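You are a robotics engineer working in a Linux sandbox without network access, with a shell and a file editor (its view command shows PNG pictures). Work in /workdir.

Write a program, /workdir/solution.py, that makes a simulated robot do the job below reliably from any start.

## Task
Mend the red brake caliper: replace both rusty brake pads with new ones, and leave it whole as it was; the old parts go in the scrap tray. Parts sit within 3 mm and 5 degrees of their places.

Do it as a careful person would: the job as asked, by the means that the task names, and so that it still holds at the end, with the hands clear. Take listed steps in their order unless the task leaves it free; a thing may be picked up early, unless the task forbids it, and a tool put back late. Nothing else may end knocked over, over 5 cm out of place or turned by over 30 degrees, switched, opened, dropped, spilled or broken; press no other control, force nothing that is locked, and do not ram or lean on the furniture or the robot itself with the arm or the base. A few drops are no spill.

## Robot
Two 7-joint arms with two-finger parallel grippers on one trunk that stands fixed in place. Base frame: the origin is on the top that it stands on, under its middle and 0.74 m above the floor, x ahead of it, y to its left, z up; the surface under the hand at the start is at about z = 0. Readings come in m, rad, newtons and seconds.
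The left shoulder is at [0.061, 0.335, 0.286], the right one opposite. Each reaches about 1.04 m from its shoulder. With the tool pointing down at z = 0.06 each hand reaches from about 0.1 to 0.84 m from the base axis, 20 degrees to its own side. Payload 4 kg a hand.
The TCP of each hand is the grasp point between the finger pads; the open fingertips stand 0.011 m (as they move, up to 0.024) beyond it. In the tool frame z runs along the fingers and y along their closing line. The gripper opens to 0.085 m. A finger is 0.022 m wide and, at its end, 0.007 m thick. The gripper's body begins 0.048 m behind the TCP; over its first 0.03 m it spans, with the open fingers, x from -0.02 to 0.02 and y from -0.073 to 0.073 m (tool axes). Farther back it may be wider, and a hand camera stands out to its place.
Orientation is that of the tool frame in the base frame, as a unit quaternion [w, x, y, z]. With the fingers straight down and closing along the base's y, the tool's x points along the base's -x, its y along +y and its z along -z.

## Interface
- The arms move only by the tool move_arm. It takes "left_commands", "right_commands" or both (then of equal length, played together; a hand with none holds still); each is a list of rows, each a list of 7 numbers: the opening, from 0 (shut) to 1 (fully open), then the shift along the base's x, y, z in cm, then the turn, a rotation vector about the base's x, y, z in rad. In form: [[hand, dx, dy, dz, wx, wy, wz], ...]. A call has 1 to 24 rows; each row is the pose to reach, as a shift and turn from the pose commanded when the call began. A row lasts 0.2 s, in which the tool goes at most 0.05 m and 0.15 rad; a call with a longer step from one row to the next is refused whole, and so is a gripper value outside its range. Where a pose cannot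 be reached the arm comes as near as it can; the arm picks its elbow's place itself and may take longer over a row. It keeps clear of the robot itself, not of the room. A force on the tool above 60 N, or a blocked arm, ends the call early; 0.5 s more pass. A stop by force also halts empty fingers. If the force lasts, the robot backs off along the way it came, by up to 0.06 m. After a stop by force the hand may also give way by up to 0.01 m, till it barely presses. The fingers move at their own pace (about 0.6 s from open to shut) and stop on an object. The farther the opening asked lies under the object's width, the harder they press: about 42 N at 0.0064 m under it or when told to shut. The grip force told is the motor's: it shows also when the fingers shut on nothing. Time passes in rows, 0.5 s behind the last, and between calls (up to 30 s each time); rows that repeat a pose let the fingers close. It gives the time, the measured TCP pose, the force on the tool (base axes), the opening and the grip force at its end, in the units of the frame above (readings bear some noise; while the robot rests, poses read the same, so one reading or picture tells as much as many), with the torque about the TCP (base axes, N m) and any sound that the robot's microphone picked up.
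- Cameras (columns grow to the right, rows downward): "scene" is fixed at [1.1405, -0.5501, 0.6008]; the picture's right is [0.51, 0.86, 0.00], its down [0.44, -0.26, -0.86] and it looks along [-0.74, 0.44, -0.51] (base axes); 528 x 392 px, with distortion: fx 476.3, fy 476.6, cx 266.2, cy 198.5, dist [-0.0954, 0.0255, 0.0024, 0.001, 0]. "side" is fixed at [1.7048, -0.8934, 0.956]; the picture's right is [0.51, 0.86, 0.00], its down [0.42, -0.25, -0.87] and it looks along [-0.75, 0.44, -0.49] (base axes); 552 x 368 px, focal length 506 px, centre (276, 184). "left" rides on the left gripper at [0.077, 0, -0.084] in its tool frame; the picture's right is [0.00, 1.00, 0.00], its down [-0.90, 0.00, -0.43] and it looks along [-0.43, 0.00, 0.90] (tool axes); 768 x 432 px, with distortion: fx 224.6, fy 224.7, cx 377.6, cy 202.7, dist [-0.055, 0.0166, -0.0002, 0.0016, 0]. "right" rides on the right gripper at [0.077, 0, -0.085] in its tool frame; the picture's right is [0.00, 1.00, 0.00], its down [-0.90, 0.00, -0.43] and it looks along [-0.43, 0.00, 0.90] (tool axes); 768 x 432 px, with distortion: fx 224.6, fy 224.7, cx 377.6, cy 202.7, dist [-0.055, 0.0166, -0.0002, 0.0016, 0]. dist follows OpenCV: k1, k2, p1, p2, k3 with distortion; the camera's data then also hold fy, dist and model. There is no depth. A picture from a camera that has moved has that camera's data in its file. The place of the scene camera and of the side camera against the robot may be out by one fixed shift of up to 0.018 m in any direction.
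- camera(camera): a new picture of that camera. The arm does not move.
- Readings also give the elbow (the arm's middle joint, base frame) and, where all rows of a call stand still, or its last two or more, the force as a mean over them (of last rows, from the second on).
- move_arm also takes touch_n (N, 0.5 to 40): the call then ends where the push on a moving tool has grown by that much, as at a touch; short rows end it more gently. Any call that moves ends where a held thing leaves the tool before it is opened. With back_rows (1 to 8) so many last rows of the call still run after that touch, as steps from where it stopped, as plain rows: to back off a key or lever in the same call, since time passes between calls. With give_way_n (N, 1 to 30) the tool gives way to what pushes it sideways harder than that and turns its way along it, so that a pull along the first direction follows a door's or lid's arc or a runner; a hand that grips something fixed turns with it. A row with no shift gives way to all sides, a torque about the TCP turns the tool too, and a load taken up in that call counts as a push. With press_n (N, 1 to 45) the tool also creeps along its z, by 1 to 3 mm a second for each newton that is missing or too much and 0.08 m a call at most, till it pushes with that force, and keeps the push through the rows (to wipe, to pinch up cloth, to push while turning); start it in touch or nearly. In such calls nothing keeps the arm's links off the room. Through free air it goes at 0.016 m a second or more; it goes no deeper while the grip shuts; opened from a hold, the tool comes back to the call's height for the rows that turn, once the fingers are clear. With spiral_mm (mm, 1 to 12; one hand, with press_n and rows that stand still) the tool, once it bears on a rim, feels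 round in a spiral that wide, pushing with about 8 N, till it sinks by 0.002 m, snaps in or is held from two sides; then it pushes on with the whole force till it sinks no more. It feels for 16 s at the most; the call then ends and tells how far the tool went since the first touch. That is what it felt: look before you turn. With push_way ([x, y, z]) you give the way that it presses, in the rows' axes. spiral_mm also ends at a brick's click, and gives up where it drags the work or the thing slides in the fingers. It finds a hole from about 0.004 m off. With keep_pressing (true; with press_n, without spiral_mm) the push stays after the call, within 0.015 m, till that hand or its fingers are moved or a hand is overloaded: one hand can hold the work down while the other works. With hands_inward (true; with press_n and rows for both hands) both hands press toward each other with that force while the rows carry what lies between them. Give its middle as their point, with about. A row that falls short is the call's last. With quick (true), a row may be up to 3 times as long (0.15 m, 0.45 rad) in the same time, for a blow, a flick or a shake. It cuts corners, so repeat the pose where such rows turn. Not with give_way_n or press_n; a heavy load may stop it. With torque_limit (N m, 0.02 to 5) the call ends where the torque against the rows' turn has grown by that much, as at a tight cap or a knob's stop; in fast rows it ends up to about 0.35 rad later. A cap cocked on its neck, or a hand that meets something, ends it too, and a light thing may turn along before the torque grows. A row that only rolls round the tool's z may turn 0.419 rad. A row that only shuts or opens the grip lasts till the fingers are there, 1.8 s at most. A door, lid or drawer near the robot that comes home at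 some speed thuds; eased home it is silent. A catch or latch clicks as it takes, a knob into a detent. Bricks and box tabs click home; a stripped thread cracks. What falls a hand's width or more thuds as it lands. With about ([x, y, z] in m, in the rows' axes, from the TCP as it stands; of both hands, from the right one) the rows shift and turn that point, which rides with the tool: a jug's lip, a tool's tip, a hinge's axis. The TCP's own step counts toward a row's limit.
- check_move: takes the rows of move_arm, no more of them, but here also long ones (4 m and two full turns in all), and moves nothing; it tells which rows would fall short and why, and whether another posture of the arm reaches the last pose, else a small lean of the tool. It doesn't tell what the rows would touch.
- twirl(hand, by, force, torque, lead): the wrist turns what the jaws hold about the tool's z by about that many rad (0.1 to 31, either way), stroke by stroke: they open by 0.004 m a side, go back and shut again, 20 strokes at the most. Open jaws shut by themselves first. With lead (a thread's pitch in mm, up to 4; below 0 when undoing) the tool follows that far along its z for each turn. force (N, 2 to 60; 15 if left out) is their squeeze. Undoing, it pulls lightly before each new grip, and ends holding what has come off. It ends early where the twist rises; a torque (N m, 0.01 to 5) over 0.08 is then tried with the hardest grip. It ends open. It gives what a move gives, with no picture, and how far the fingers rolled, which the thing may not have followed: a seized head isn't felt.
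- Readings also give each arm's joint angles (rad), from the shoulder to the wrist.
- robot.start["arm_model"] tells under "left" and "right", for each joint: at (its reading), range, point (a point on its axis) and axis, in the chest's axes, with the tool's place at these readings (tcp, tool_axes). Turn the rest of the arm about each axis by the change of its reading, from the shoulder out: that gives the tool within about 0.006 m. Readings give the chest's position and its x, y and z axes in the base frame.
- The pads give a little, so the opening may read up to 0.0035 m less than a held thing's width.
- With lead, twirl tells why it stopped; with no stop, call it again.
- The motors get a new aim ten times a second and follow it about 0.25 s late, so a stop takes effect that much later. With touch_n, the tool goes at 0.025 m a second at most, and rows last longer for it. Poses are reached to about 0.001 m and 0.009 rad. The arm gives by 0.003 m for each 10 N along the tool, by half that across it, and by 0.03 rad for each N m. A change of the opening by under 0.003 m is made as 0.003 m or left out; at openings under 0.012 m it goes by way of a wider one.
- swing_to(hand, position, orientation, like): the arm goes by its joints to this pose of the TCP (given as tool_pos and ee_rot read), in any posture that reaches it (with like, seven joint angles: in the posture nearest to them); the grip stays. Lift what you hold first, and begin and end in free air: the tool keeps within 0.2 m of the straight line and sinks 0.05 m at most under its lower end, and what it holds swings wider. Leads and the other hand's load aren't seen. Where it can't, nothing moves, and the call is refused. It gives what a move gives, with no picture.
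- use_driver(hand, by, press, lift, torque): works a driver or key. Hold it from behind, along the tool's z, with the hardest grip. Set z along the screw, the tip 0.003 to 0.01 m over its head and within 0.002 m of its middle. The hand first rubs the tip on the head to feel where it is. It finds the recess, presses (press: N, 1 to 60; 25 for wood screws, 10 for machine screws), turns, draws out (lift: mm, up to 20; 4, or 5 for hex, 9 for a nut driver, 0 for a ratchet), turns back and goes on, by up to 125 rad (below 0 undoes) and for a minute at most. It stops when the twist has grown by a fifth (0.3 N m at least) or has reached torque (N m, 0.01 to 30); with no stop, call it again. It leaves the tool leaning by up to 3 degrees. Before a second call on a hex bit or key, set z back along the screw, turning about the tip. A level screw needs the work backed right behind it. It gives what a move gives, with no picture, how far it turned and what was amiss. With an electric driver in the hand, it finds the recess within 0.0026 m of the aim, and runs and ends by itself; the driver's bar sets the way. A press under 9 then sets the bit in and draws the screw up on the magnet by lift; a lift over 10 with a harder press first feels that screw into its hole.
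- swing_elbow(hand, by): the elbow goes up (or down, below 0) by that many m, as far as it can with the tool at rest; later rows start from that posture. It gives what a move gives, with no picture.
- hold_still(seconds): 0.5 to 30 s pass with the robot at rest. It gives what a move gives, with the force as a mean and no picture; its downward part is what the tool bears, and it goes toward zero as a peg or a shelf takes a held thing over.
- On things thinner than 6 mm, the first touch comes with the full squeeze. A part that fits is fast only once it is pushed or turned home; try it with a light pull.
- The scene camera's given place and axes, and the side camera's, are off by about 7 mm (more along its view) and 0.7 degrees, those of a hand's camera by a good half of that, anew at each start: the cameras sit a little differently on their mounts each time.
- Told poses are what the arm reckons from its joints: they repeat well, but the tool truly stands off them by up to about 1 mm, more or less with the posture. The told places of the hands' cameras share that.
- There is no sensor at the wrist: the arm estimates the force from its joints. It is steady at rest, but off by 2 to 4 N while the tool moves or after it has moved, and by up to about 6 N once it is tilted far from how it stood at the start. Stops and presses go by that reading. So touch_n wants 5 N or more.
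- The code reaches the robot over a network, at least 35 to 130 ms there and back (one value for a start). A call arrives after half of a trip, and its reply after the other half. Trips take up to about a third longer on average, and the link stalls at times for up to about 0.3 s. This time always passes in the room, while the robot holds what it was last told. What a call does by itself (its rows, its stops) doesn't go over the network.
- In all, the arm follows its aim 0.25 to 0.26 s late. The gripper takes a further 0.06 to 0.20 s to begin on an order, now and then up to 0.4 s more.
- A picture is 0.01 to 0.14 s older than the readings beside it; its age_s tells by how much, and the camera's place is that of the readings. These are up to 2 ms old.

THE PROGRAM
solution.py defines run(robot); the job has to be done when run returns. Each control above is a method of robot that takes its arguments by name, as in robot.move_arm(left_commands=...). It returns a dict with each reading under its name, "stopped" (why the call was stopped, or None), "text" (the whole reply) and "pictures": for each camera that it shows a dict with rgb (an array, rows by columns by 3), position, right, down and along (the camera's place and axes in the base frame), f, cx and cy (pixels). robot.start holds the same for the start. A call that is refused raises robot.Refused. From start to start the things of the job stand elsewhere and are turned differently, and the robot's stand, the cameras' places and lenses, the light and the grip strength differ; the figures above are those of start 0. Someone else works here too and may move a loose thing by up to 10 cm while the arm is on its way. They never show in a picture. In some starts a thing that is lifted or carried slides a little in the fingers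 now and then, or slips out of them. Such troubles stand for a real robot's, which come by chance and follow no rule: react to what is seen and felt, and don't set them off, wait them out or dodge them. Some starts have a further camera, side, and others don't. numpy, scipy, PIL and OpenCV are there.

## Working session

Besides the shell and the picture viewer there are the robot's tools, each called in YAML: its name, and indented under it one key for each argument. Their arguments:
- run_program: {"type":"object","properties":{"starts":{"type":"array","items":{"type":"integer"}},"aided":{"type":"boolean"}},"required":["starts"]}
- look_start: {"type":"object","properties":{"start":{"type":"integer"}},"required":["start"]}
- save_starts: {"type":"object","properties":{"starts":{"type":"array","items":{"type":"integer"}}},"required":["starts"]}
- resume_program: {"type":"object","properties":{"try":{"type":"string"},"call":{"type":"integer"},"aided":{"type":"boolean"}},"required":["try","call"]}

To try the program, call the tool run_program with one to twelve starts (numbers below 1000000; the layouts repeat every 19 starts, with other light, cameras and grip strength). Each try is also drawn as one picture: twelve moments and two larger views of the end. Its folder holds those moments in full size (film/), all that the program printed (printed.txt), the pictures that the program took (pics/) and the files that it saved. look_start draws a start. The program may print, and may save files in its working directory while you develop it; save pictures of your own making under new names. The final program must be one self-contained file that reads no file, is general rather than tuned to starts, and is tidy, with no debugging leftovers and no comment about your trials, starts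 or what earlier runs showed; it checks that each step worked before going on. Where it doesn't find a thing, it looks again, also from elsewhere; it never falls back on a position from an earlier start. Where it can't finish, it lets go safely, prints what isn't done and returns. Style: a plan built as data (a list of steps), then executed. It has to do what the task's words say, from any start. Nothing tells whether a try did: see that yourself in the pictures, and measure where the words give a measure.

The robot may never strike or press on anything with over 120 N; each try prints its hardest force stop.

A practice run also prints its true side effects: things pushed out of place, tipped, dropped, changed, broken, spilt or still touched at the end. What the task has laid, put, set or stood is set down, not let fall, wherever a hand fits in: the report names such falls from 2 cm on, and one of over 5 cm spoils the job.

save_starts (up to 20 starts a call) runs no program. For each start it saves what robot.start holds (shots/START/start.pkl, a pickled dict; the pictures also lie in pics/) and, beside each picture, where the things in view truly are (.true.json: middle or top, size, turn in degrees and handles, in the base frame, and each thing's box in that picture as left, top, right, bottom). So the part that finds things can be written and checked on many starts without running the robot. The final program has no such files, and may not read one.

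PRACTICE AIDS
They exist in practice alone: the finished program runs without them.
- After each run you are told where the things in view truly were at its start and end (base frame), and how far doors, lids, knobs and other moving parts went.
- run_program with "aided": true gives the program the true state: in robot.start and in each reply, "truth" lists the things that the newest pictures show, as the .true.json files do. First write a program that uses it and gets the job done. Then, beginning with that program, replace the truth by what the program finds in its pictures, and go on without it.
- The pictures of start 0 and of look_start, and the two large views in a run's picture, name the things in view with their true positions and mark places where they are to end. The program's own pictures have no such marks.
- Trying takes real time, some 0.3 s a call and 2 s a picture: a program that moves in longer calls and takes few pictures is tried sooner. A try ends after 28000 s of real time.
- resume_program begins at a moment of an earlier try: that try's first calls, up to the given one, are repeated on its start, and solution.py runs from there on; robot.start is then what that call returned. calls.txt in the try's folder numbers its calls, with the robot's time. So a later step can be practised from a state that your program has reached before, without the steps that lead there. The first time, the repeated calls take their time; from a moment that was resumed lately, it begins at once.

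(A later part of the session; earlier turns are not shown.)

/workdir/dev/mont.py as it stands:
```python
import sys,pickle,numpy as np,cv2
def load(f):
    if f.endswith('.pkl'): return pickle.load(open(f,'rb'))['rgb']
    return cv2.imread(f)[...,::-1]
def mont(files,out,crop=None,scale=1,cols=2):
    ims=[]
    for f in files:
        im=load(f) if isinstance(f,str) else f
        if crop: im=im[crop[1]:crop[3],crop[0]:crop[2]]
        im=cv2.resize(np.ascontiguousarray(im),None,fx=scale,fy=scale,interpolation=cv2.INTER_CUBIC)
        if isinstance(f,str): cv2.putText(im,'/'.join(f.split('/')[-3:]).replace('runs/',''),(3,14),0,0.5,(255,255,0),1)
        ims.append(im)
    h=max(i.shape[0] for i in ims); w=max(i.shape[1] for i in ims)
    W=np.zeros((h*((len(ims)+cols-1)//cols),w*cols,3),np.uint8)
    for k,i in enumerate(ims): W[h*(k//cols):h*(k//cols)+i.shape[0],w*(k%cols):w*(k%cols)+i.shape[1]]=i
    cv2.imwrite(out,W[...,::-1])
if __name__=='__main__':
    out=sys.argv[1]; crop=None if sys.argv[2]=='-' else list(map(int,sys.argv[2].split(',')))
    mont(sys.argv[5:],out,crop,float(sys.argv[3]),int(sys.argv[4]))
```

View /tmp/a.png

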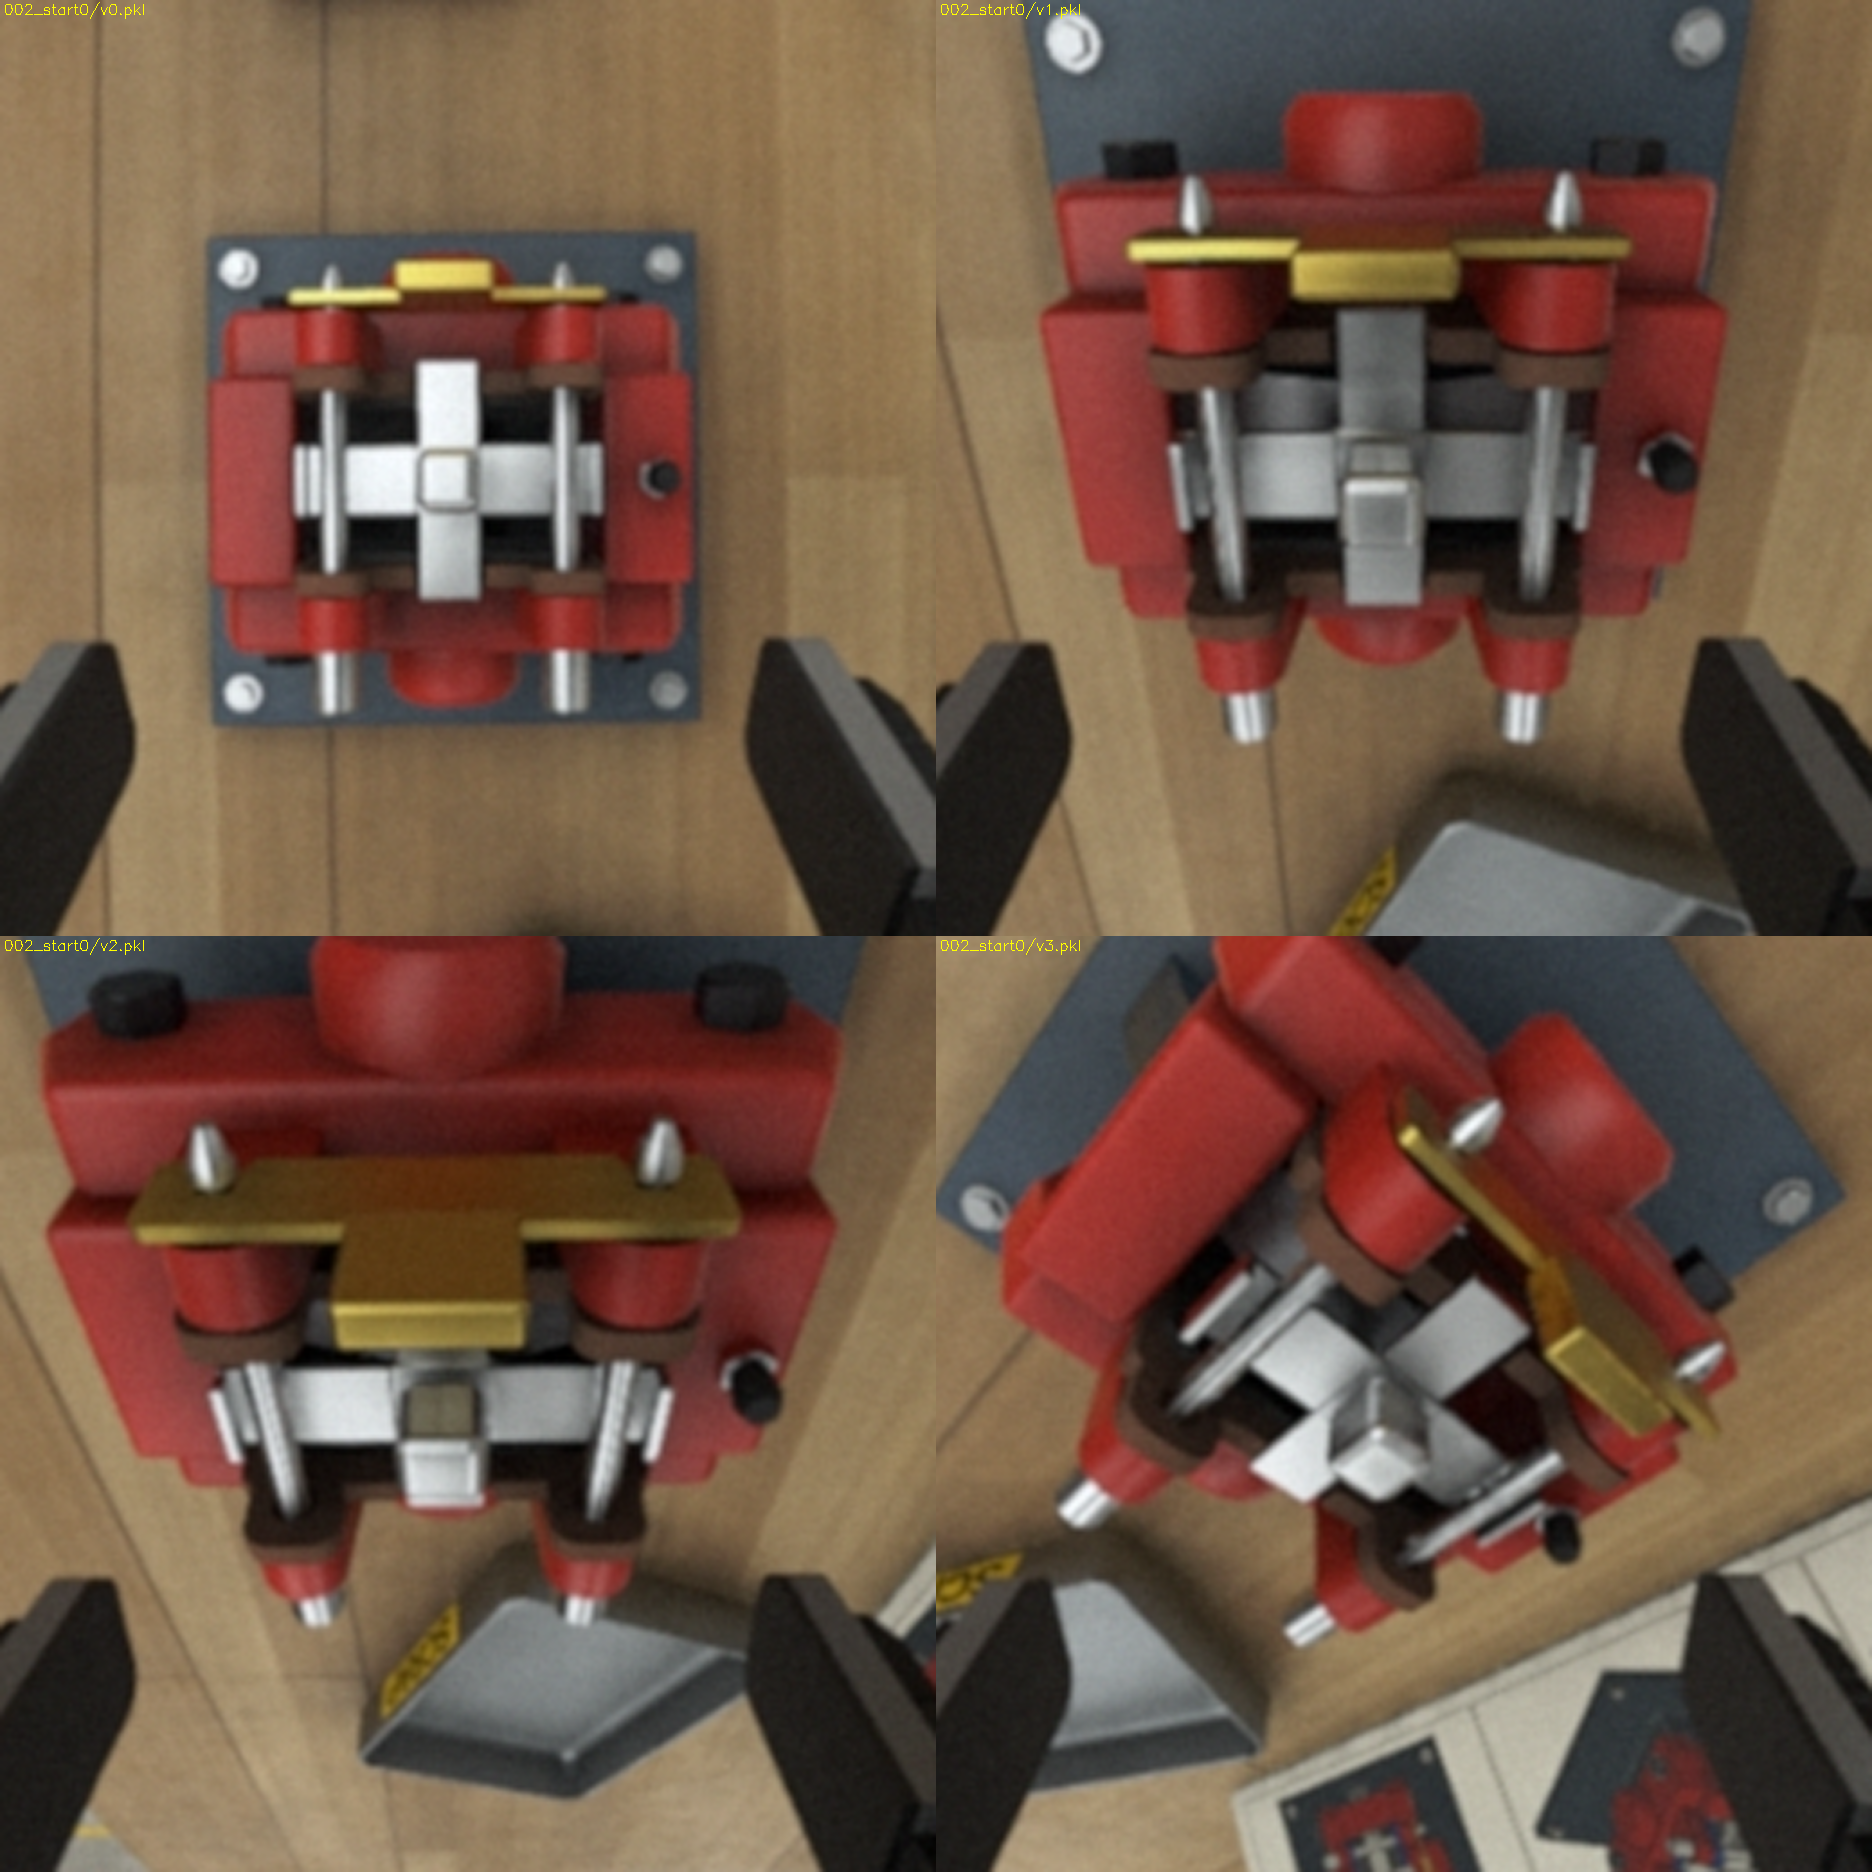

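View /tmp/b.png

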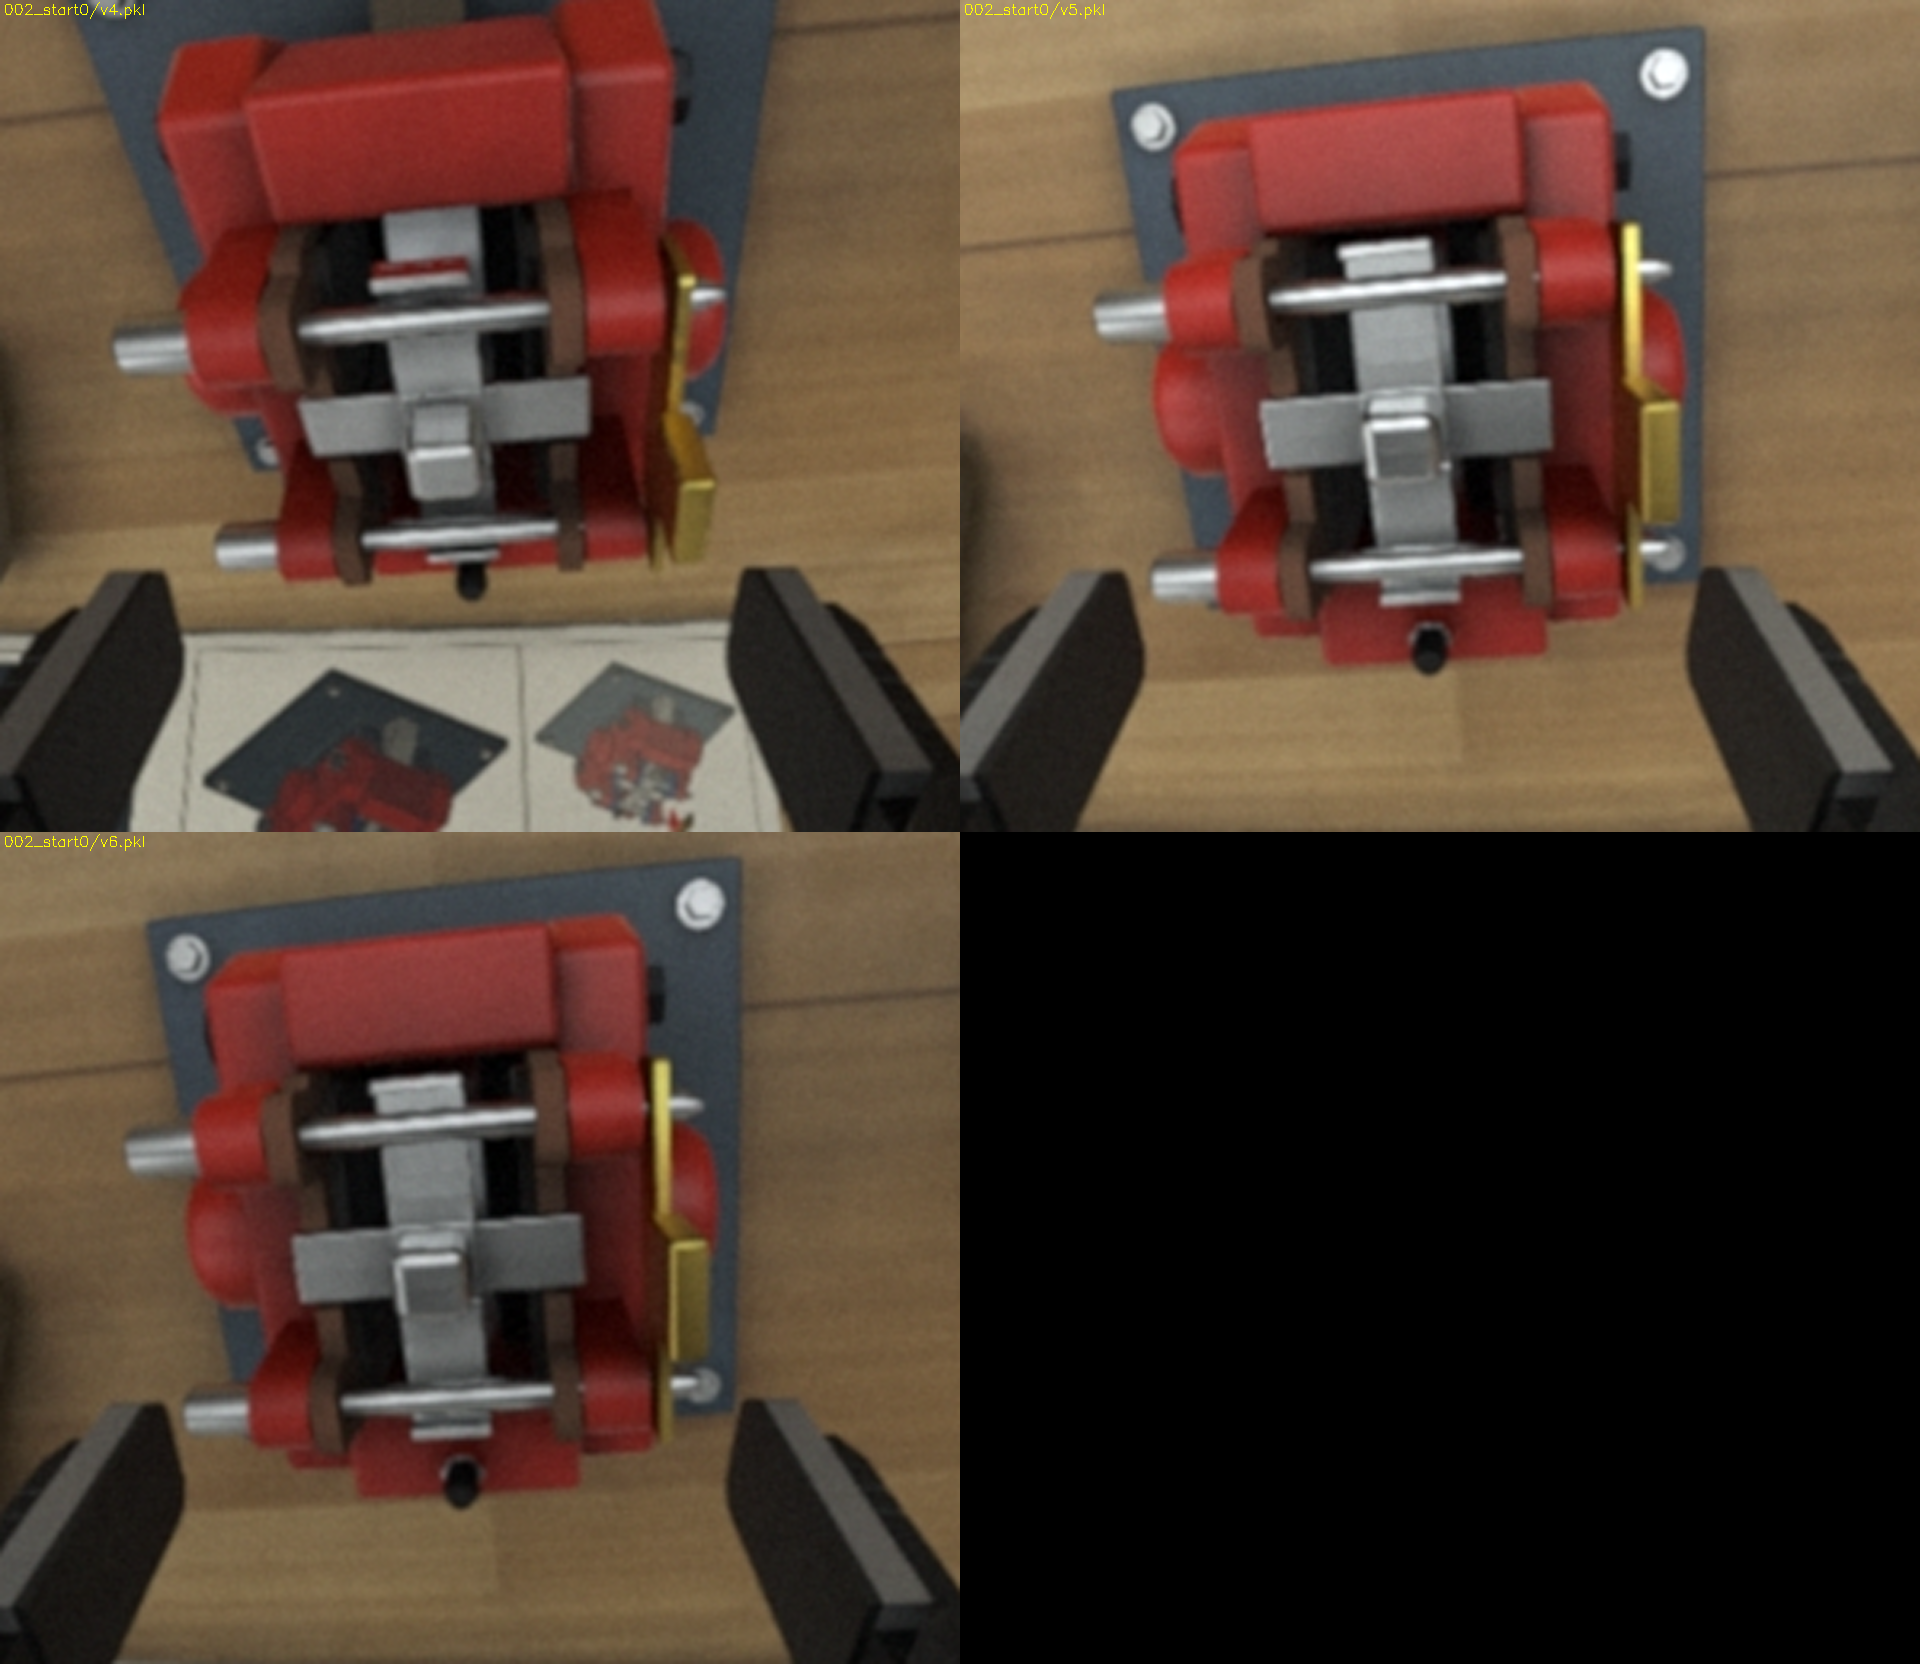

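View /tmp/c.png

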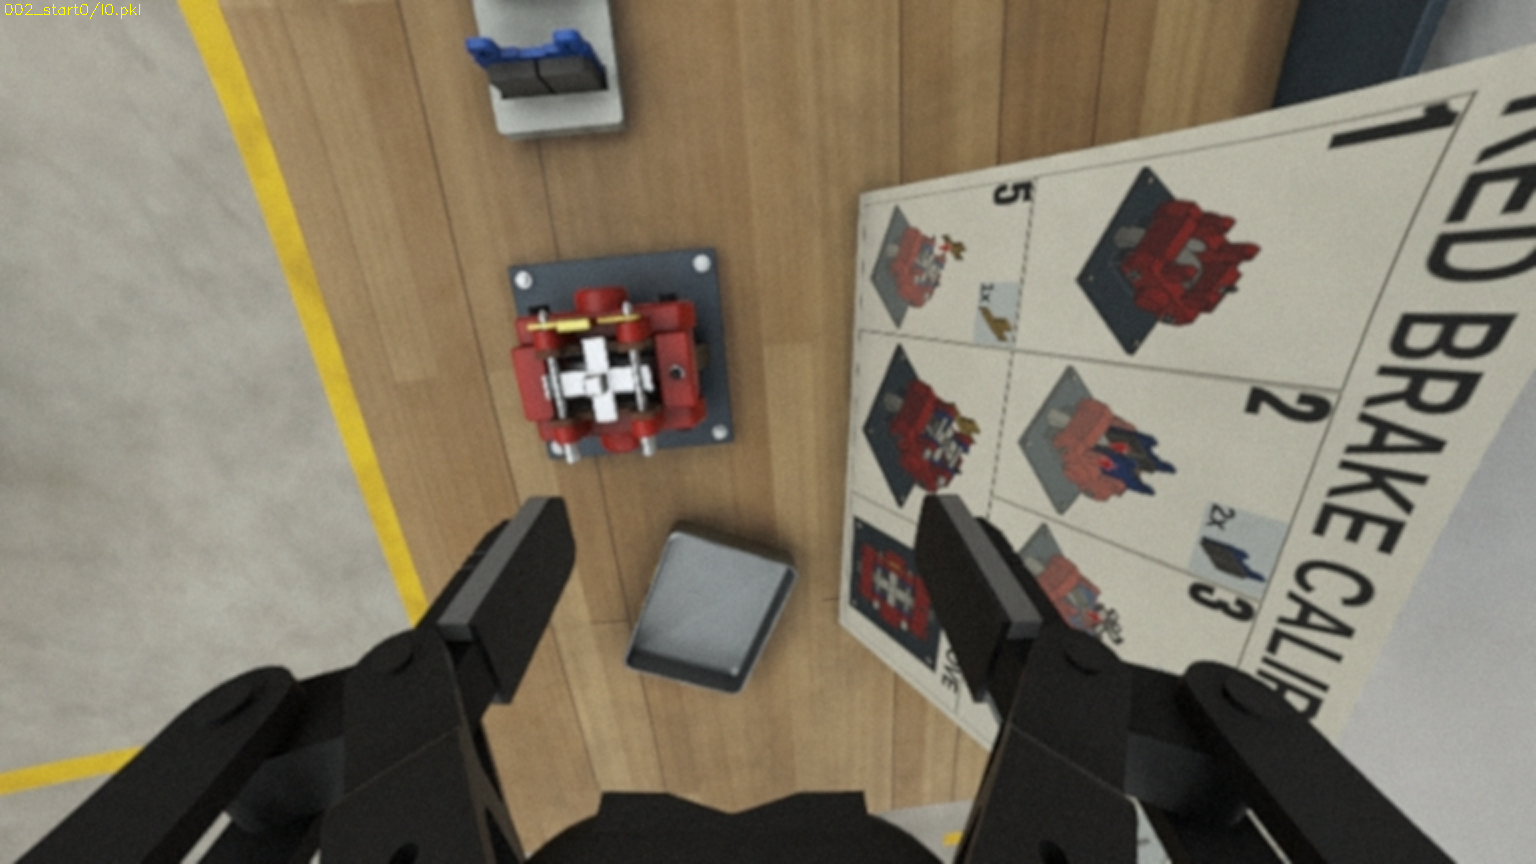

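```bash
cd /workdir; cat > dev/kin.py <<'EOF'
class Kin:
    def __init__(s,start,side):
        m=start['arm_model'][side]; c=np.array(start['chest position']); A=np.array(start['chest axes']).T
        s.at=np.array(m['at']); s.rng=np.array(m['range']); s.pt=np.array(m['point'])@A.T+c
        s.ax=np.array(m['axis'])@A.T; s.ax/=np.linalg.norm(s.ax,axis=1)[:,None]
        s.tcp=A@np.array(m['tcp'])+c; s.R0=A@np.array(m['tool_axes']).T
    def fk(s,q):
        R=np.eye(3); t=np.zeros(3); P=[]; Z=[]
        Rs=Rot.from_rotvec(s.ax*(np.asarray(q)-s.at)[:,None]).as_matrix()
        for i in range(7):
            P.append(R@s.pt[i]+t); Z.append(R@s.ax[i])
            t=t+R@(s.pt[i]-Rs[i]@s.pt[i]); R=R@Rs[i]
        return R@s.tcp+t,R@s.R0,np.array(P),np.array(Z)
    def ik(s,p,R,q0,pref=None,n=80):
        q=np.array(q0,float)
        for it in range(n):
            a,B,P,Z=s.fk(q)
            e=np.r_[p-a,0.3*Rot.from_matrix(R@B.T).as_rotvec()]
            J=np.r_[np.cross(Z,a-P).T,0.3*Z.T]
            Ji=J.T@np.linalg.inv(J@J.T+1e-4*np.eye(6))
            dq=Ji@e
            if pref is not None and it<n-10: dq+=(np.eye(7)-Ji@J)@(0.3*(pref-q))
            dq*=min(1,0.4/np.abs(dq).max()+1e-9)
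            q=np.clip(q+dq,s.rng[:,0],s.rng[:,1])
        return q,np.linalg.norm(e)
EOF
cat > /tmp/t.py <<'EOF'
exec(open('dev/base.py').read()); exec(open('dev/kin.py').read())
np.set_printoptions(precision=2,suppress=True,linewidth=150)
for s in range(19):
    st=pickle.load(open(f'shots/{s}/start.pkl','rb')); print(s,st['left_joint angles'],st['right_joint angles'],st['pictures']['right']['f'],st['pictures']['right']['rgb'].shape,st['pictures']['right']['dist'])
st=pickle.load(open('shots/0/start.pkl','rb'))
K=Kin(st,'right'); print(K.fk([2.859, -0.855, 1.946, 1.719, 0.866, 1.194, 1.988])[:2])
for side in ['right','left']:
  K=Kin(st,side)
  print(side,K.fk(np.zeros(7))[2:],)
EOF
python3 /tmp/t.py
```

```text
0 [0.25, 0.62, -0.466, 1.107, 0.265, 1.471, 2.475] [2.04, -0.524, 1.243, 1.719, 0.494, 1.602, 2.314] 224.6 (432, 768, 3) [-0.06  0.02 -0.    0.    0.  ]
1 [0.792, 0.571, 0.131, 0.845, -0.072, 1.731, 2.449] [0.483, 0.319, 1.096, 1.669, -0.291, 1.333, -2.48] 224.6 (432, 768, 3) [-0.06  0.02 -0.    0.    0.  ]
2 [0.349, 0.229, -0.417, 1.529, 0.093, 1.401, 2.37] [1.937, -0.511, 1.143, 1.66, 0.468, 1.695, 2.358] 224.6 (432, 768, 3) [-0.06  0.02 -0.    0.    0.  ]
3 [0.358, 0.4, -0.333, 1.274, 0.127, 1.489, 2.464] [2.079, -0.518, 1.278, 1.714, 0.496, 1.588, 2.309] 224.6 (432, 768, 3) [-0.06  0.02 -0.    0.    0.  ]
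4 [0.658, 0.503, -0.035, 0.916, 0.017, 1.721, 2.454] [-0.878, 0.606, -1.482, 1.669, 0.611, 1.44, 2.463] 224.6 (432, 768, 3) [-0.06  0.02 -0.    0.    0.  ]
5 [0.674, 0.471, 0.035, 1.012, -0.017, 1.66, 2.499] [-2.243, -0.733, -1.309, 1.761, -0.703, 1.599, -2.149] 224.6 (432, 768, 3) [-0.06  0.02 -0.    0.    0.  ]
6 [-0.813, 0.527, -1.353, 1.63, 0.52, 1.408, 2.543] [0.302, 0.393, -0.394, 1.309, 0.148, 1.47, 2.459] 224.6 (432, 768, 3) [-0.06  0.02 -0.    0.    0.  ]
7 [0.454, 0.229, -0.298, 1.52, 0.066, 1.401, 2.388] [2.11, -0.716, 1.37, 1.7, 0.7, 1.602, 2.365] 224.6 (432, 768, 3) [-0.06  0.02 -0.    0.    0.  ]
8 [2.122, -0.702, 1.094, 1.747, 0.62, 1.73, 2.11] [0.654, 0.298, -0.124, 1.494, 0.038, 1.351, 2.361] 224.6 (432, 768, 3) [-0.06  0.02 -0.    0.    0.  ]
9 [-0.817, 0.485, -1.285, 1.655, 0.475, 1.365, 2.602] [0.773, 0.314, -0.005, 1.236, 0.002, 1.592, 2.363] 224.6 (432, 768, 3) [-0.06  0.02 -0.    0.    0.  ]
10 [0.531, 0.449, -0.175, 1.042, 0.075, 1.658, 2.461] [2.018, -0.689, 1.319, 1.702, 0.665, 1.63, 2.421] 224.6 (432, 768, 3) [-0.06  0.02 -0.    0.    0.  ]
11 [0.476, 0.438, -0.248, 1.037, 0.105, 1.676, 2.452] [1.901, -0.559, 1.1, 1.742, 0.494, 1.663, 2.321] 224.6 (432, 768, 3) [-0.06  0.02 -0.    0.    0.  ]
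12 [-0.792, 0.492, -1.347, 1.525, 0.48, 1.504, 2.581] [0.14, 0.407, -0.585, 1.428, 0.225, 1.374, 2.41] 224.6 (432, 768, 3) [-0.06  0.02 -0.    0.    0.  ]
13 [0.333, 0.4, -0.356, 1.333, 0.138, 1.435, 2.459] [1.979, -0.562, 1.185, 1.789, 0.515, 1.581, 2.295] 224.6 (432, 768, 3) [-0.06  0.02 -0.    0.    0.  ]
14 [0.452, 0.239, -0.307, 1.522, 0.072, 1.393, 2.377] [1.854, -0.728, 1.187, 1.765, 0.668, 1.672, 2.442] 224.6 (432, 768, 3) [-0.06  0.02 -0.    0.    0.  ]
15 [0.466, 0.476, -0.33, 0.988, 0.15, 1.698, 2.398] [0.555, 0.351, 1.234, 1.508, -0.332, 1.513, -2.464] 224.6 (432, 768, 3) [-0.06  0.02 -0.    0.    0.  ]
16 [-1.025, 0.597, -1.902, 1.702, 0.562, 1.644, 2.246] [0.71, 0.323, -0.079, 1.466, 0.026, 1.354, 2.351] 224.6 (432, 768, 3) [-0.06  0.02 -0.    0.    0.  ]
17 [0.667, 0.483, 0.01, 0.948, -0.007, 1.71, 2.484] [2.066, -0.555, 1.262, 1.784, 0.529, 1.55, 2.271] 224.6 (432, 768, 3) [-0.06  0.02 -0.    0.    0.  ]
18 [2.028, -0.792, 1.253, 1.772, 0.747, 1.649, 2.32] [0.635, 0.265, -0.124, 1.417, 0.031, 1.463, 2.379] 224.6 (432, 768, 3) [-0.06  0.02 -0.    0.    0.  ]
(array([ 0.48, -0.14,  0.14]), array([[-1.  , -0.  ,  0.01],
       [-0.  ,  1.  , -0.01],
       [-0.01, -0.01, -1.  ]]))
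right (array([[ 0.06, -0.33,  0.16],
       [ 0.06, -0.34,  0.29],
       [ 0.06, -0.34,  0.5 ],
       [ 0.06, -0.34,  0.71],
       [ 0.06, -0.33,  0.91],
       [ 0.06, -0.33,  1.02],
       [ 0.06, -0.33,  1.19]]), array([[ 0.,  0.,  1.],
       [-0.,  1.,  0.],
       [-0.,  0., -1.],
       [ 0.,  1.,  0.],
       [-0., -0., -1.],
       [ 0.,  1.,  0.],
       [-0.,  0., -1.]]))
left (array([[0.06, 0.33, 0.16],
       [0.06, 0.34, 0.29],
       [0.06, 0.34, 0.5 ],
       [0.06, 0.34, 0.71],
       [0.06, 0.33, 0.91],
       [0.06, 0.33, 1.02],
       [0.06, 0.33, 1.19]]), array([[ 0.,  0., -1.],
       [ 0.,  1.,  0.],
       [ 0.,  0.,  1.],
       [-0.,  1., -0.],
       [ 0., -0.,  1.],
       [-0.,  1.,  0.],
       [ 0., -0.,  1.]]))
```

```bash
cd /workdir; cat > dev/base.py <<'EOF'
import numpy as np, cv2, pickle, os, time
from scipy.spatial.transform import Rotation as Rot
np.set_printoptions(precision=4,suppress=True,linewidth=170)
def rz(a): return Rot.from_rotvec([0,0,a]).as_matrix()
def rot(v): return Rot.from_rotvec(v).as_matrix()
D=np.radians
DOWN=np.diag([-1.,1,-1])
def q2m(q): return Rot.from_quat([q[1],q[2],q[3],q[0]]).as_matrix()
def m2q(m):
    q=Rot.from_matrix(m).as_quat(); return [float(q[3]),float(q[0]),float(q[1]),float(q[2])]
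def yawR(deg,pitch=0): return rz(D(deg))@rot([0,D(pitch),0])@DOWN
class Arm:
    def __init__(s,robot,side,grip=None):
        s.robot=robot; s.side=side; s.take(robot.start); s.grip=min(1,s.width/0.085) if grip is None else grip; s.n=0
        s.cp=s.p.copy(); s.cR=s.R.copy(); s.kin=Kin(robot.start if 'arm_model' in robot.start else pickle.load(open('/workdir/shots/0/start.pkl','rb')),side)
    def take(s,r):
        s.r=r; s.p=np.array(r[s.side+'_tool_pos']); s.R=q2m(r[s.side+'_ee_rot']); s.width=r[s.side+'_width']
        s.f=np.array(r[s.side+'_force']); s.m=np.array(r[s.side+'_moment']); s.q=r[s.side+'_joint angles']; s.ff=r[s.side+'_finger_force']
    def log(s,tag,p,R):
        r=s.r; extra=[l for l in r['text'].split('\n') if not l.startswith(('time_s','left_','right_','chest','left j','right j'))]
        print(tag,np.round(p,4),'err',np.round((s.p-p)*1000,1),'rot',np.round(Rot.from_matrix(s.R@R.T).as_rotvec()*1000),'f',s.f,'m',s.m,'w',s.width,s.ff,r['stopped'] or '',r['time_s'],extra or '')
    def natural(s,p,R):
        sg=1 if s.side=='right' else -1; b=s.kin.pt[0]; w=np.array(p)-R[:,2]*0.31
        az=np.arctan2(w[1]-b[1],w[0]-b[0]); yaw=np.arctan2(-R[0,1],R[1,1])
        q=np.array([sg*az,0.5,0,1.4,0,1.2,(np.pi+sg*(yaw-az)+np.pi)%(2*np.pi)-np.pi])
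        return s.kin.ik(np.array(p),R,q,q)
    def swing(s,p,R):
        q,e=s.natural(p,R); 
        r=s.robot.swing_to(hand=s.side,position=list(map(float,p)),orientation=m2q(R),like=list(map(float,q))); s.take(r)
        s.cp=np.array(p,float); s.cR=R; s.log('swing',s.cp,R); print('   like',q,round(e,4),'got',s.q)
    def go(s,p=None,R=None,grip=None,step=0.03,turn=0.12,hold=0,quiet=False,**kw):
        p=s.cp if p is None else np.array(p,float); R=s.cR if R is None else R
        if grip is not None: s.grip=grip
        while True:
            d=p-s.cp; w=Rot.from_matrix(R@s.cR.T).as_rotvec()
            n=max(1,int(np.ceil(max(np.linalg.norm(d)/step,np.linalg.norm(w)/turn))))
            k=min(n,24-hold)
            rows=[[float(s.grip),*map(float,d*100*i/n),*map(float,w*i/n)] for i in range(1,k+1)]
            if k==n: rows+=[rows[-1]]*hold
            r=s.robot.move_arm(**{s.side+'_commands':rows},**kw); s.take(r)
            s.cp=s.cp+d*k/n; s.cR=rot(w*k/n)@s.cR
            if r['stopped'] or np.linalg.norm(s.cp-s.p)>0.015:
                s.cp=s.p.copy(); s.cR=s.R.copy(); break
            if k==n: break
        if not quiet: s.log('go',p,R)
        return r
    def by(s,d,**kw): return s.go(s.cp+np.array(d),**kw)
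    def jaw(s,w): return s.go(grip=w/0.085)
    def pic(s,name,cam=None,show=None):
        cam=cam or s.side
        r=s.robot.camera(camera=cam); p=r['pictures'][cam]
        pickle.dump(dict(p,tp=s.p,tR=s.R,truth=r.get('truth'),width=s.width),open(name+'.pkl','wb'))
        s.truth=r.get('truth') or []
        if isinstance(s.truth,dict): s.truth=s.truth['things']
        if show:
            for t in s.truth:
                if any(k in t['name'] for k in show.split(',')): print('   T',name,t['name'],t.get('centre'),t['yaw'],t.get('tilt'),t.get('foot_top_z'))
        return p
CAMP=np.array([0.077,0,-0.085]); CAMA=np.array([-0.4315,0,0.9021])
def look_pose(target,dist,az,el):
    "camera looks at the target along azimuth az, el below the horizon"
    az=D(az); el=D(el)
    a=np.array([np.cos(az)*np.cos(el),np.sin(az)*np.cos(el),-np.sin(el)])
    R=rz(az)@rot([0,el-np.arcsin(0.9021),0])@DOWN
    c=np.array(target)-a*dist
    return c-R@CAMP,R
EOF
cat > dev/e2.py <<'EOF'
def run(robot):
    A=Arm(robot,'right'); L=Arm(robot,'left')
    L.swing([0.40,0.33,0.38],yawR(0))
    C=np.array([0.47,-0.135,0.095])
    A.swing([0.42,-0.2,0.3],yawR(0))
    for i,(dist,az,el) in enumerate([(0.14,0,64),(0.14,-90,64),(0.15,-135,50),(0.14,-180,64),(0.14,-180,35),(0.14,-270,64)]):
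        p,R=look_pose(C,dist,az,el)
        if i==4: p=p+[0.02,0,0.012]
        A.go(p+[0,0,0.06],R,quiet=True); A.go(p,R); print(A.q); A.pic(f'v{i}'); A.go(p+[0,0,0.06],R,quiet=True)
    for i,(x,z) in enumerate([(0.47,0.18),(0.66,0.18),(0.50,0.08)]):
        p,R=look_pose([x,0.152+(z-0.133)*0.72,z],0.2,90,40)
        A.go(p,R); A.pic(f'l{i}')
    A.go([0.35,-0.2,0.25],yawR(90))
    for i,(dist,az,el) in enumerate([(0.16,90,64),(0.17,180,40),(0.17,225,50),(0.16,270,64),(0.17,360,45)]):
        p,R=look_pose([0.23,-0.155,0.055],dist,az,el)
        A.go(p+[0,0,0.08],R,quiet=True); A.go(p,R); print(A.q); A.pic(f'r{i}'); A.go(p+[0,0,0.08],R,quiet=True)
    A.go([0.35,-0.28,0.2],yawR(0))
    for w in [0.085,0.04,0.02,0.0]:
        A.go([0.35,-0.28,0.04],grip=w/0.085,hold=3); A.pic(f'g{int(w*1000)}')
        A.go([0.35,-0.28,0.0],step=0.002,touch_n=6); A.go(hold=2)
    A.by([0,0,0.05])
EOF
cat dev/base.py dev/kin.py dev/e2.py > solution.py
```

```text
(no output)
```

run_program:
  starts: [0]
  aided: true

```text
start 0: the program ran to its end; ended at 117 s after 71 calls; force stops 0; side effects: none; picture: runs/003_start0/film.png
truly, at the start (base frame, m): new brake pad middle [0.198, -0.155, 0.036], turned 0.0 degrees; new brake pad middle [0.262, -0.155, 0.036], turned 0.0 degrees; cross spring middle [0.47, -0.135, 0.095], turned 0.0 degrees; pad pin middle [0.472, -0.162, 0.096], turned -92.0 degrees; pad pin middle [0.472, -0.108, 0.096], turned -92.0 degrees; pin clip middle [0.429, -0.135, 0.106], turned 0.0 degrees; rusty brake pad middle [0.448, -0.135, 0.072], turned 0.0 degrees; rusty brake pad middle [0.492, -0.135, 0.072], turned 180.0 degrees; scrap top [0.729, -0.093, 0.004], turned -26.0 degrees; leaflet middle [0.569, 0.152, 0.133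], turned -4.0 degrees; scrap tray middle [0.729, -0.093, 0.015], turned -26.0 degrees
truly, at the end (base frame, m): new brake pad middle [0.198, -0.155, 0.036], turned 0.0 degrees; new brake pad middle [0.262, -0.155, 0.036], turned 0.0 degrees; cross spring middle [0.47, -0.135, 0.095], turned 0.0 degrees; pad pin middle [0.472, -0.162, 0.096], turned -92.0 degrees; pad pin middle [0.472, -0.108, 0.096], turned -92.0 degrees; pin clip middle [0.429, -0.135, 0.106], turned 0.0 degrees; rusty brake pad middle [0.448, -0.135, 0.072], turned 0.0 degrees; rusty brake pad middle [0.492, -0.135, 0.072], turned 180.0 degrees; scrap top [0.729, -0.093, 0.004], turned -26.0 degrees; leaflet middle [0.569, 0.152, 0.133], turned -4.0 degrees; scrap tray middle [0.729, -0.093, 0.015], turned -26.0 degrees
in row 18 (right hand): the force on the tool changed by as much as was asked; the commanded pose now lies on the row's line, as far along as the tool got"]
go [ 0.3501 -0.2812  0.0109] err [0.4 0.9 0.1] rot [-0. -0.  2.] f [-1.5  1.   2.7] m [-0.09 -0.28  0.05] w 0.0851 0.1  100.2 
go [ 0.35 -0.28  0.04] err [-0.4  0.9  0. ] rot [4. 4. 2.] f [-1.7  0.4  1.5] m [-0.04 -0.27 -0.07] w 0.0408 0.0  101.6 
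go [ 0.35 -0.28  0.  ] err [ 0.1  0.9 22.5] rot [2. 6. 2.] f [-0.7  1.7  4.5] m [-0.21 -0.02  0.01] w 0.0403 0.1 stopped in row 11 (right hand): the force on the tool changed by as much as was asked; the commanded pose now lies on the row's line, as far along as the tool got 104.4 ["stopped in row 11 (right hand): the force on the tool changed by as much as was asked; the commanded pose now lies on the row's line, as far along as the tool got"]
go [ 0.3501 -0.2791  0.0225] err [0.1 0.  0. ] rot [-0. -2. -0.] f [-0.5  1.3  4.3] m [-0.2  -0.01  0.01] w 0.0408 0.6  105.6 
go [ 0.35 -0.28  0.04] err [ 0.  -0.2  0. ] rot [-0. -2. -0.] f [-4.   2.2  1.4] m [-0.34 -0.7  -0.22] w 0.0195 0.1  107.0 
go [ 0.35 -0.28  0.  ] err [-0.1 -0.4 24.3] rot [-0. -2. -0.] f [-2.8 -0.1  4. ] m [-0.01 -0.48  0.01] w 0.0195 0.0 stopped in row 10 (right hand): the force on the tool changed by as much as was asked; the commanded pose now lies on the row's line, as far along as the tool got 109.6 ["stopped in row 10 (right hand): the force on the tool changed by as much as was asked; the commanded pose now lies on the row's line, as far along as the tool got"]
go [ 0.3499 -0.2804  0.0243] err [0.1 0.  0. ] rot [0. 0. 0.] f [-3.1 -0.2  3.7] m [-0.03 -0.49 -0.01] w 0.0195 0.1  110.8 
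go [ 0.35 -0.28  0.04] err [0.3 0.7 0.2] rot [0. 0. 0.] f [-3.3  0.2  2. ] m [ 0.04 -0.54 -0.06] w 0.0 33.8  112.2 
go [ 0.35 -0.28  0.  ] err [-0.4  0.4 24.3] rot [0. 2. 0.] f [-1.7  2.   4.8] m [-0.26 -0.22 -0.04] w 0.0 34.4 stopped in row 10 (right hand): the force on the tool changed by as much as was asked; the commanded pose now lies on the row's line, as far along as the tool got 114.8 ["stopped in row 10 (right hand): the force on the tool changed by as much as was asked; the commanded pose now lies on the row's line, as far along as the tool got"]
go [ 0.3496 -0.2796  0.0243] err [ 0.2 -0.1  0. ] rot [-0. -2. -0.] f [-1.8  1.8  4.8] m [-0.25 -0.22 -0.04] w 0.0 33.3  116.0 
go [ 0.3496 -0.2796  0.0743] err [ 0.5 -0.2  0.1] rot [-0. -4. -0.] f [-1.9 -0.9  0.6] m [ 0.13 -0.34 -0.1 ] w 0.0 33.7  117.0
```

```bash
cd /workdir; cut -c1-150 runs/003_start0/printed.txt | head -32; R=runs/003_start0; python3 dev/mont.py /tmp/a.png 250,70,510,330 2.5 3 $R/v{0,1,2,3,4,5}.pkl; python3 dev/mont.py /tmp/b.png 230,30,530,330 2.1 3 $R/r{0,1,2,3,4}.pkl;  python3 -c "
exec(open('dev/mont.py').read().split('if __name__')[0])
mont([load('$R/l%d.pkl'%i)[::-1,::-1][100:432,130:650] for i in range(3)],'/tmp/c.png',None,1.8,2)"
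```

```text
swing [0.4  0.33 0.38] err [ 0.2 -0.1 -0.1] rot [ 4.  0. -6.] f [ 0.7 -0.8 -0.8] m [-0.07  0.16 -0.04] w 0.0851 0.1  16.7 
   like [ 0.0274  0.0608  0.0341  1.5616 -0.0021  1.5192 -3.0543] 0.0242 got [0.77, 0.059, 0.834, 1.581, -0.04, 1.52, -3.072]
swing [ 0.42 -0.2   0.3 ] err [ 0.4 -0.4 -0.2] rot [-4.  0. -4.] f [-2.8  0.1  4.8] m [-0.1  -0.5   0.02] w 0.0851 0.1  21.8 
   like [ 0.3364  0.1942 -0.0082  1.6639  0.0016  1.2834  2.7967] 0.0 got [0.361, 0.195, 0.023, 1.663, -0.002, 1.283, 2.798]
go [ 0.4863 -0.135   0.1364] err [-0.2 -0.2  0.3] rot [-2. -0. -4.] f [-1.2 -0.4  3.7] m [ 0.07 -0.22 -0.09] w 0.0851 0.1  24.4 
[0.412, 0.557, -0.024, 1.693, 0.024, 0.887, 2.688]
go [ 0.47   -0.1513  0.1364] err [ 0.7 -0.1 -0.1] rot [ 1.  4. -3.] f [-1.9  0.8  4. ] m [-0.1  -0.36  0.05] w 0.0851 0.1  29.8 
[0.642, 0.534, 0.339, 1.763, -0.215, 0.887, 1.358]
go [ 0.4705 -0.1345  0.1468] err [-0.5 -0.3  0.1] rot [ 3. -1. -2.] f [-2.5  2.2  1.4] m [-0.34 -0.43  0.11] w 0.0851 0.0  34.0 
[0.813, 0.714, 0.56, 1.48, -0.26, 1.274, 0.562]
go [ 0.4537 -0.135   0.1364] err [ 0.2 -0.9 -0.8] rot [ 2.  2. -0.] f [-1.9  2.1  2.7] m [-0.2  -0.33 -0.06] w 0.0851 0.0  38.1 
[0.937, 0.586, 0.726, 1.799, -0.478, 0.948, -0.002]
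go [ 0.4958 -0.135   0.1511] err [-0. -0. -0.] rot [1. 2. 4.] f [-2.4  1.2  2.7] m [-0.25 -0.48  0.06] w 0.0851 0.1  42.0 
[0.583, 0.956, 0.613, 1.087, -0.529, 1.758, -0.01]
go [ 0.47   -0.1187  0.1364] err [-0.4 -0.3 -0.1] rot [-2.  0. -1.] f [-2.1  3.1  2.2] m [-0.48 -0.35 -0.11] w 0.0851 0.0  47.6 
[1.145, 0.782, 1.134, 1.745, -0.785, 1.143, -1.333]
go [0.47   0.1379 0.263 ] err [ 0.1  0.5 -0.5] rot [-5.  2.  2.] f [-2.3 -0.5  4.2] m [-0.24 -0.43 -0.21] w 0.0851 0.0  51.1 
go [0.66   0.1379 0.263 ] err [-0.8 -0.8  0.1] rot [ 1.  1. -3.] f [-3.3  0.6  0.4] m [-0.25 -0.54 -0.39] w 0.0851 0.0  53.7 
go [0.5    0.0659 0.163 ] err [-0.8 -0.3  0.3] rot [ 4.  1. -3.] f [0.4 0.8 2.8] m [-0.27  0.12 -0.11] w 0.0851 0.1  56.5 
go [ 0.35 -0.2   0.25] err [-0.9 -0.1 -0.1] rot [ 8. -0.  0.] f [-0.2  2.1  2.9] m [-0.22 -0.04 -0.21] w 0.0851 0.0  59.4 
go [ 0.23   -0.1475  0.1144] err [ 0.6 -0.6  0.2] rot [-3.  4.  0.] f [-3.2  1.4  2.5] m [-0.16 -0.51 -0.1 ] w 0.0851 0.0  62.3 
[1.878, 0.696, 1.614, 2.428, -0.888, 0.979, -1.216]
go [ 0.255  -0.155   0.1187] err [ 0.3 -0.2 -0.7] rot [-4.  3. -1.] f [-2.6 -0.9  4. ] m [ 0.16 -0.51 -0.03] w 0.0851 0.0  68.1 
[1.143, 0.621, 0.929, 2.094, -0.611, 1.203, 0.176]
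go [ 0.2396 -0.1454  0.1221] err [ 0.  -0.7 -0.4] rot [-0. -0. -3.] f [-1.4  2.2  4.4] m [-0.15 -0.32  0.11] w 0.0851 0.1  72.8 
[1.401, 0.454, 0.813, 2.176, -0.351, 0.932, 0.433]
go [ 0.23   -0.1625  0.1144] err [ 0.5  0.3 -0.1] rot [-2.  4.  1.] f [-1.2  2.1  2.5] m [-0.28 -0.16 -0.06] w 0.0851 0.1  77.2 
[1.417, 0.246, 0.764, 2.436, -0.312, 0.557, 1.176]
go [ 0.2107 -0.155   0.1207] err [ 0.6  1.8 19.4] rot [-6.  2. -3.] f [-3.   0.1  3.3] m [ 0.03 -0.34 -0.06] w 0.0851 0.0  87.5 ['right hand out of re
[-0.688, -0.367, -1.599, 2.529, -0.229, 0.412, 2.389]
go [ 0.35 -0.28  0.2 ] err [-0.3  0.3  0. ] rot [ 4. -2. -2.] f [-2.1  1.6  0.5] m [-0.33 -0.3  -0.16] w 0.0851 0.0  91.6 
go [ 0.35 -0.28  0.04] err [ 0.6 -0.2 -0.9] rot [ 6. -2. -2.] f [-1.5  0.1  2.7] m [ 0.03 -0.32 -0.02] w 0.0851 0.0  94.7 
```

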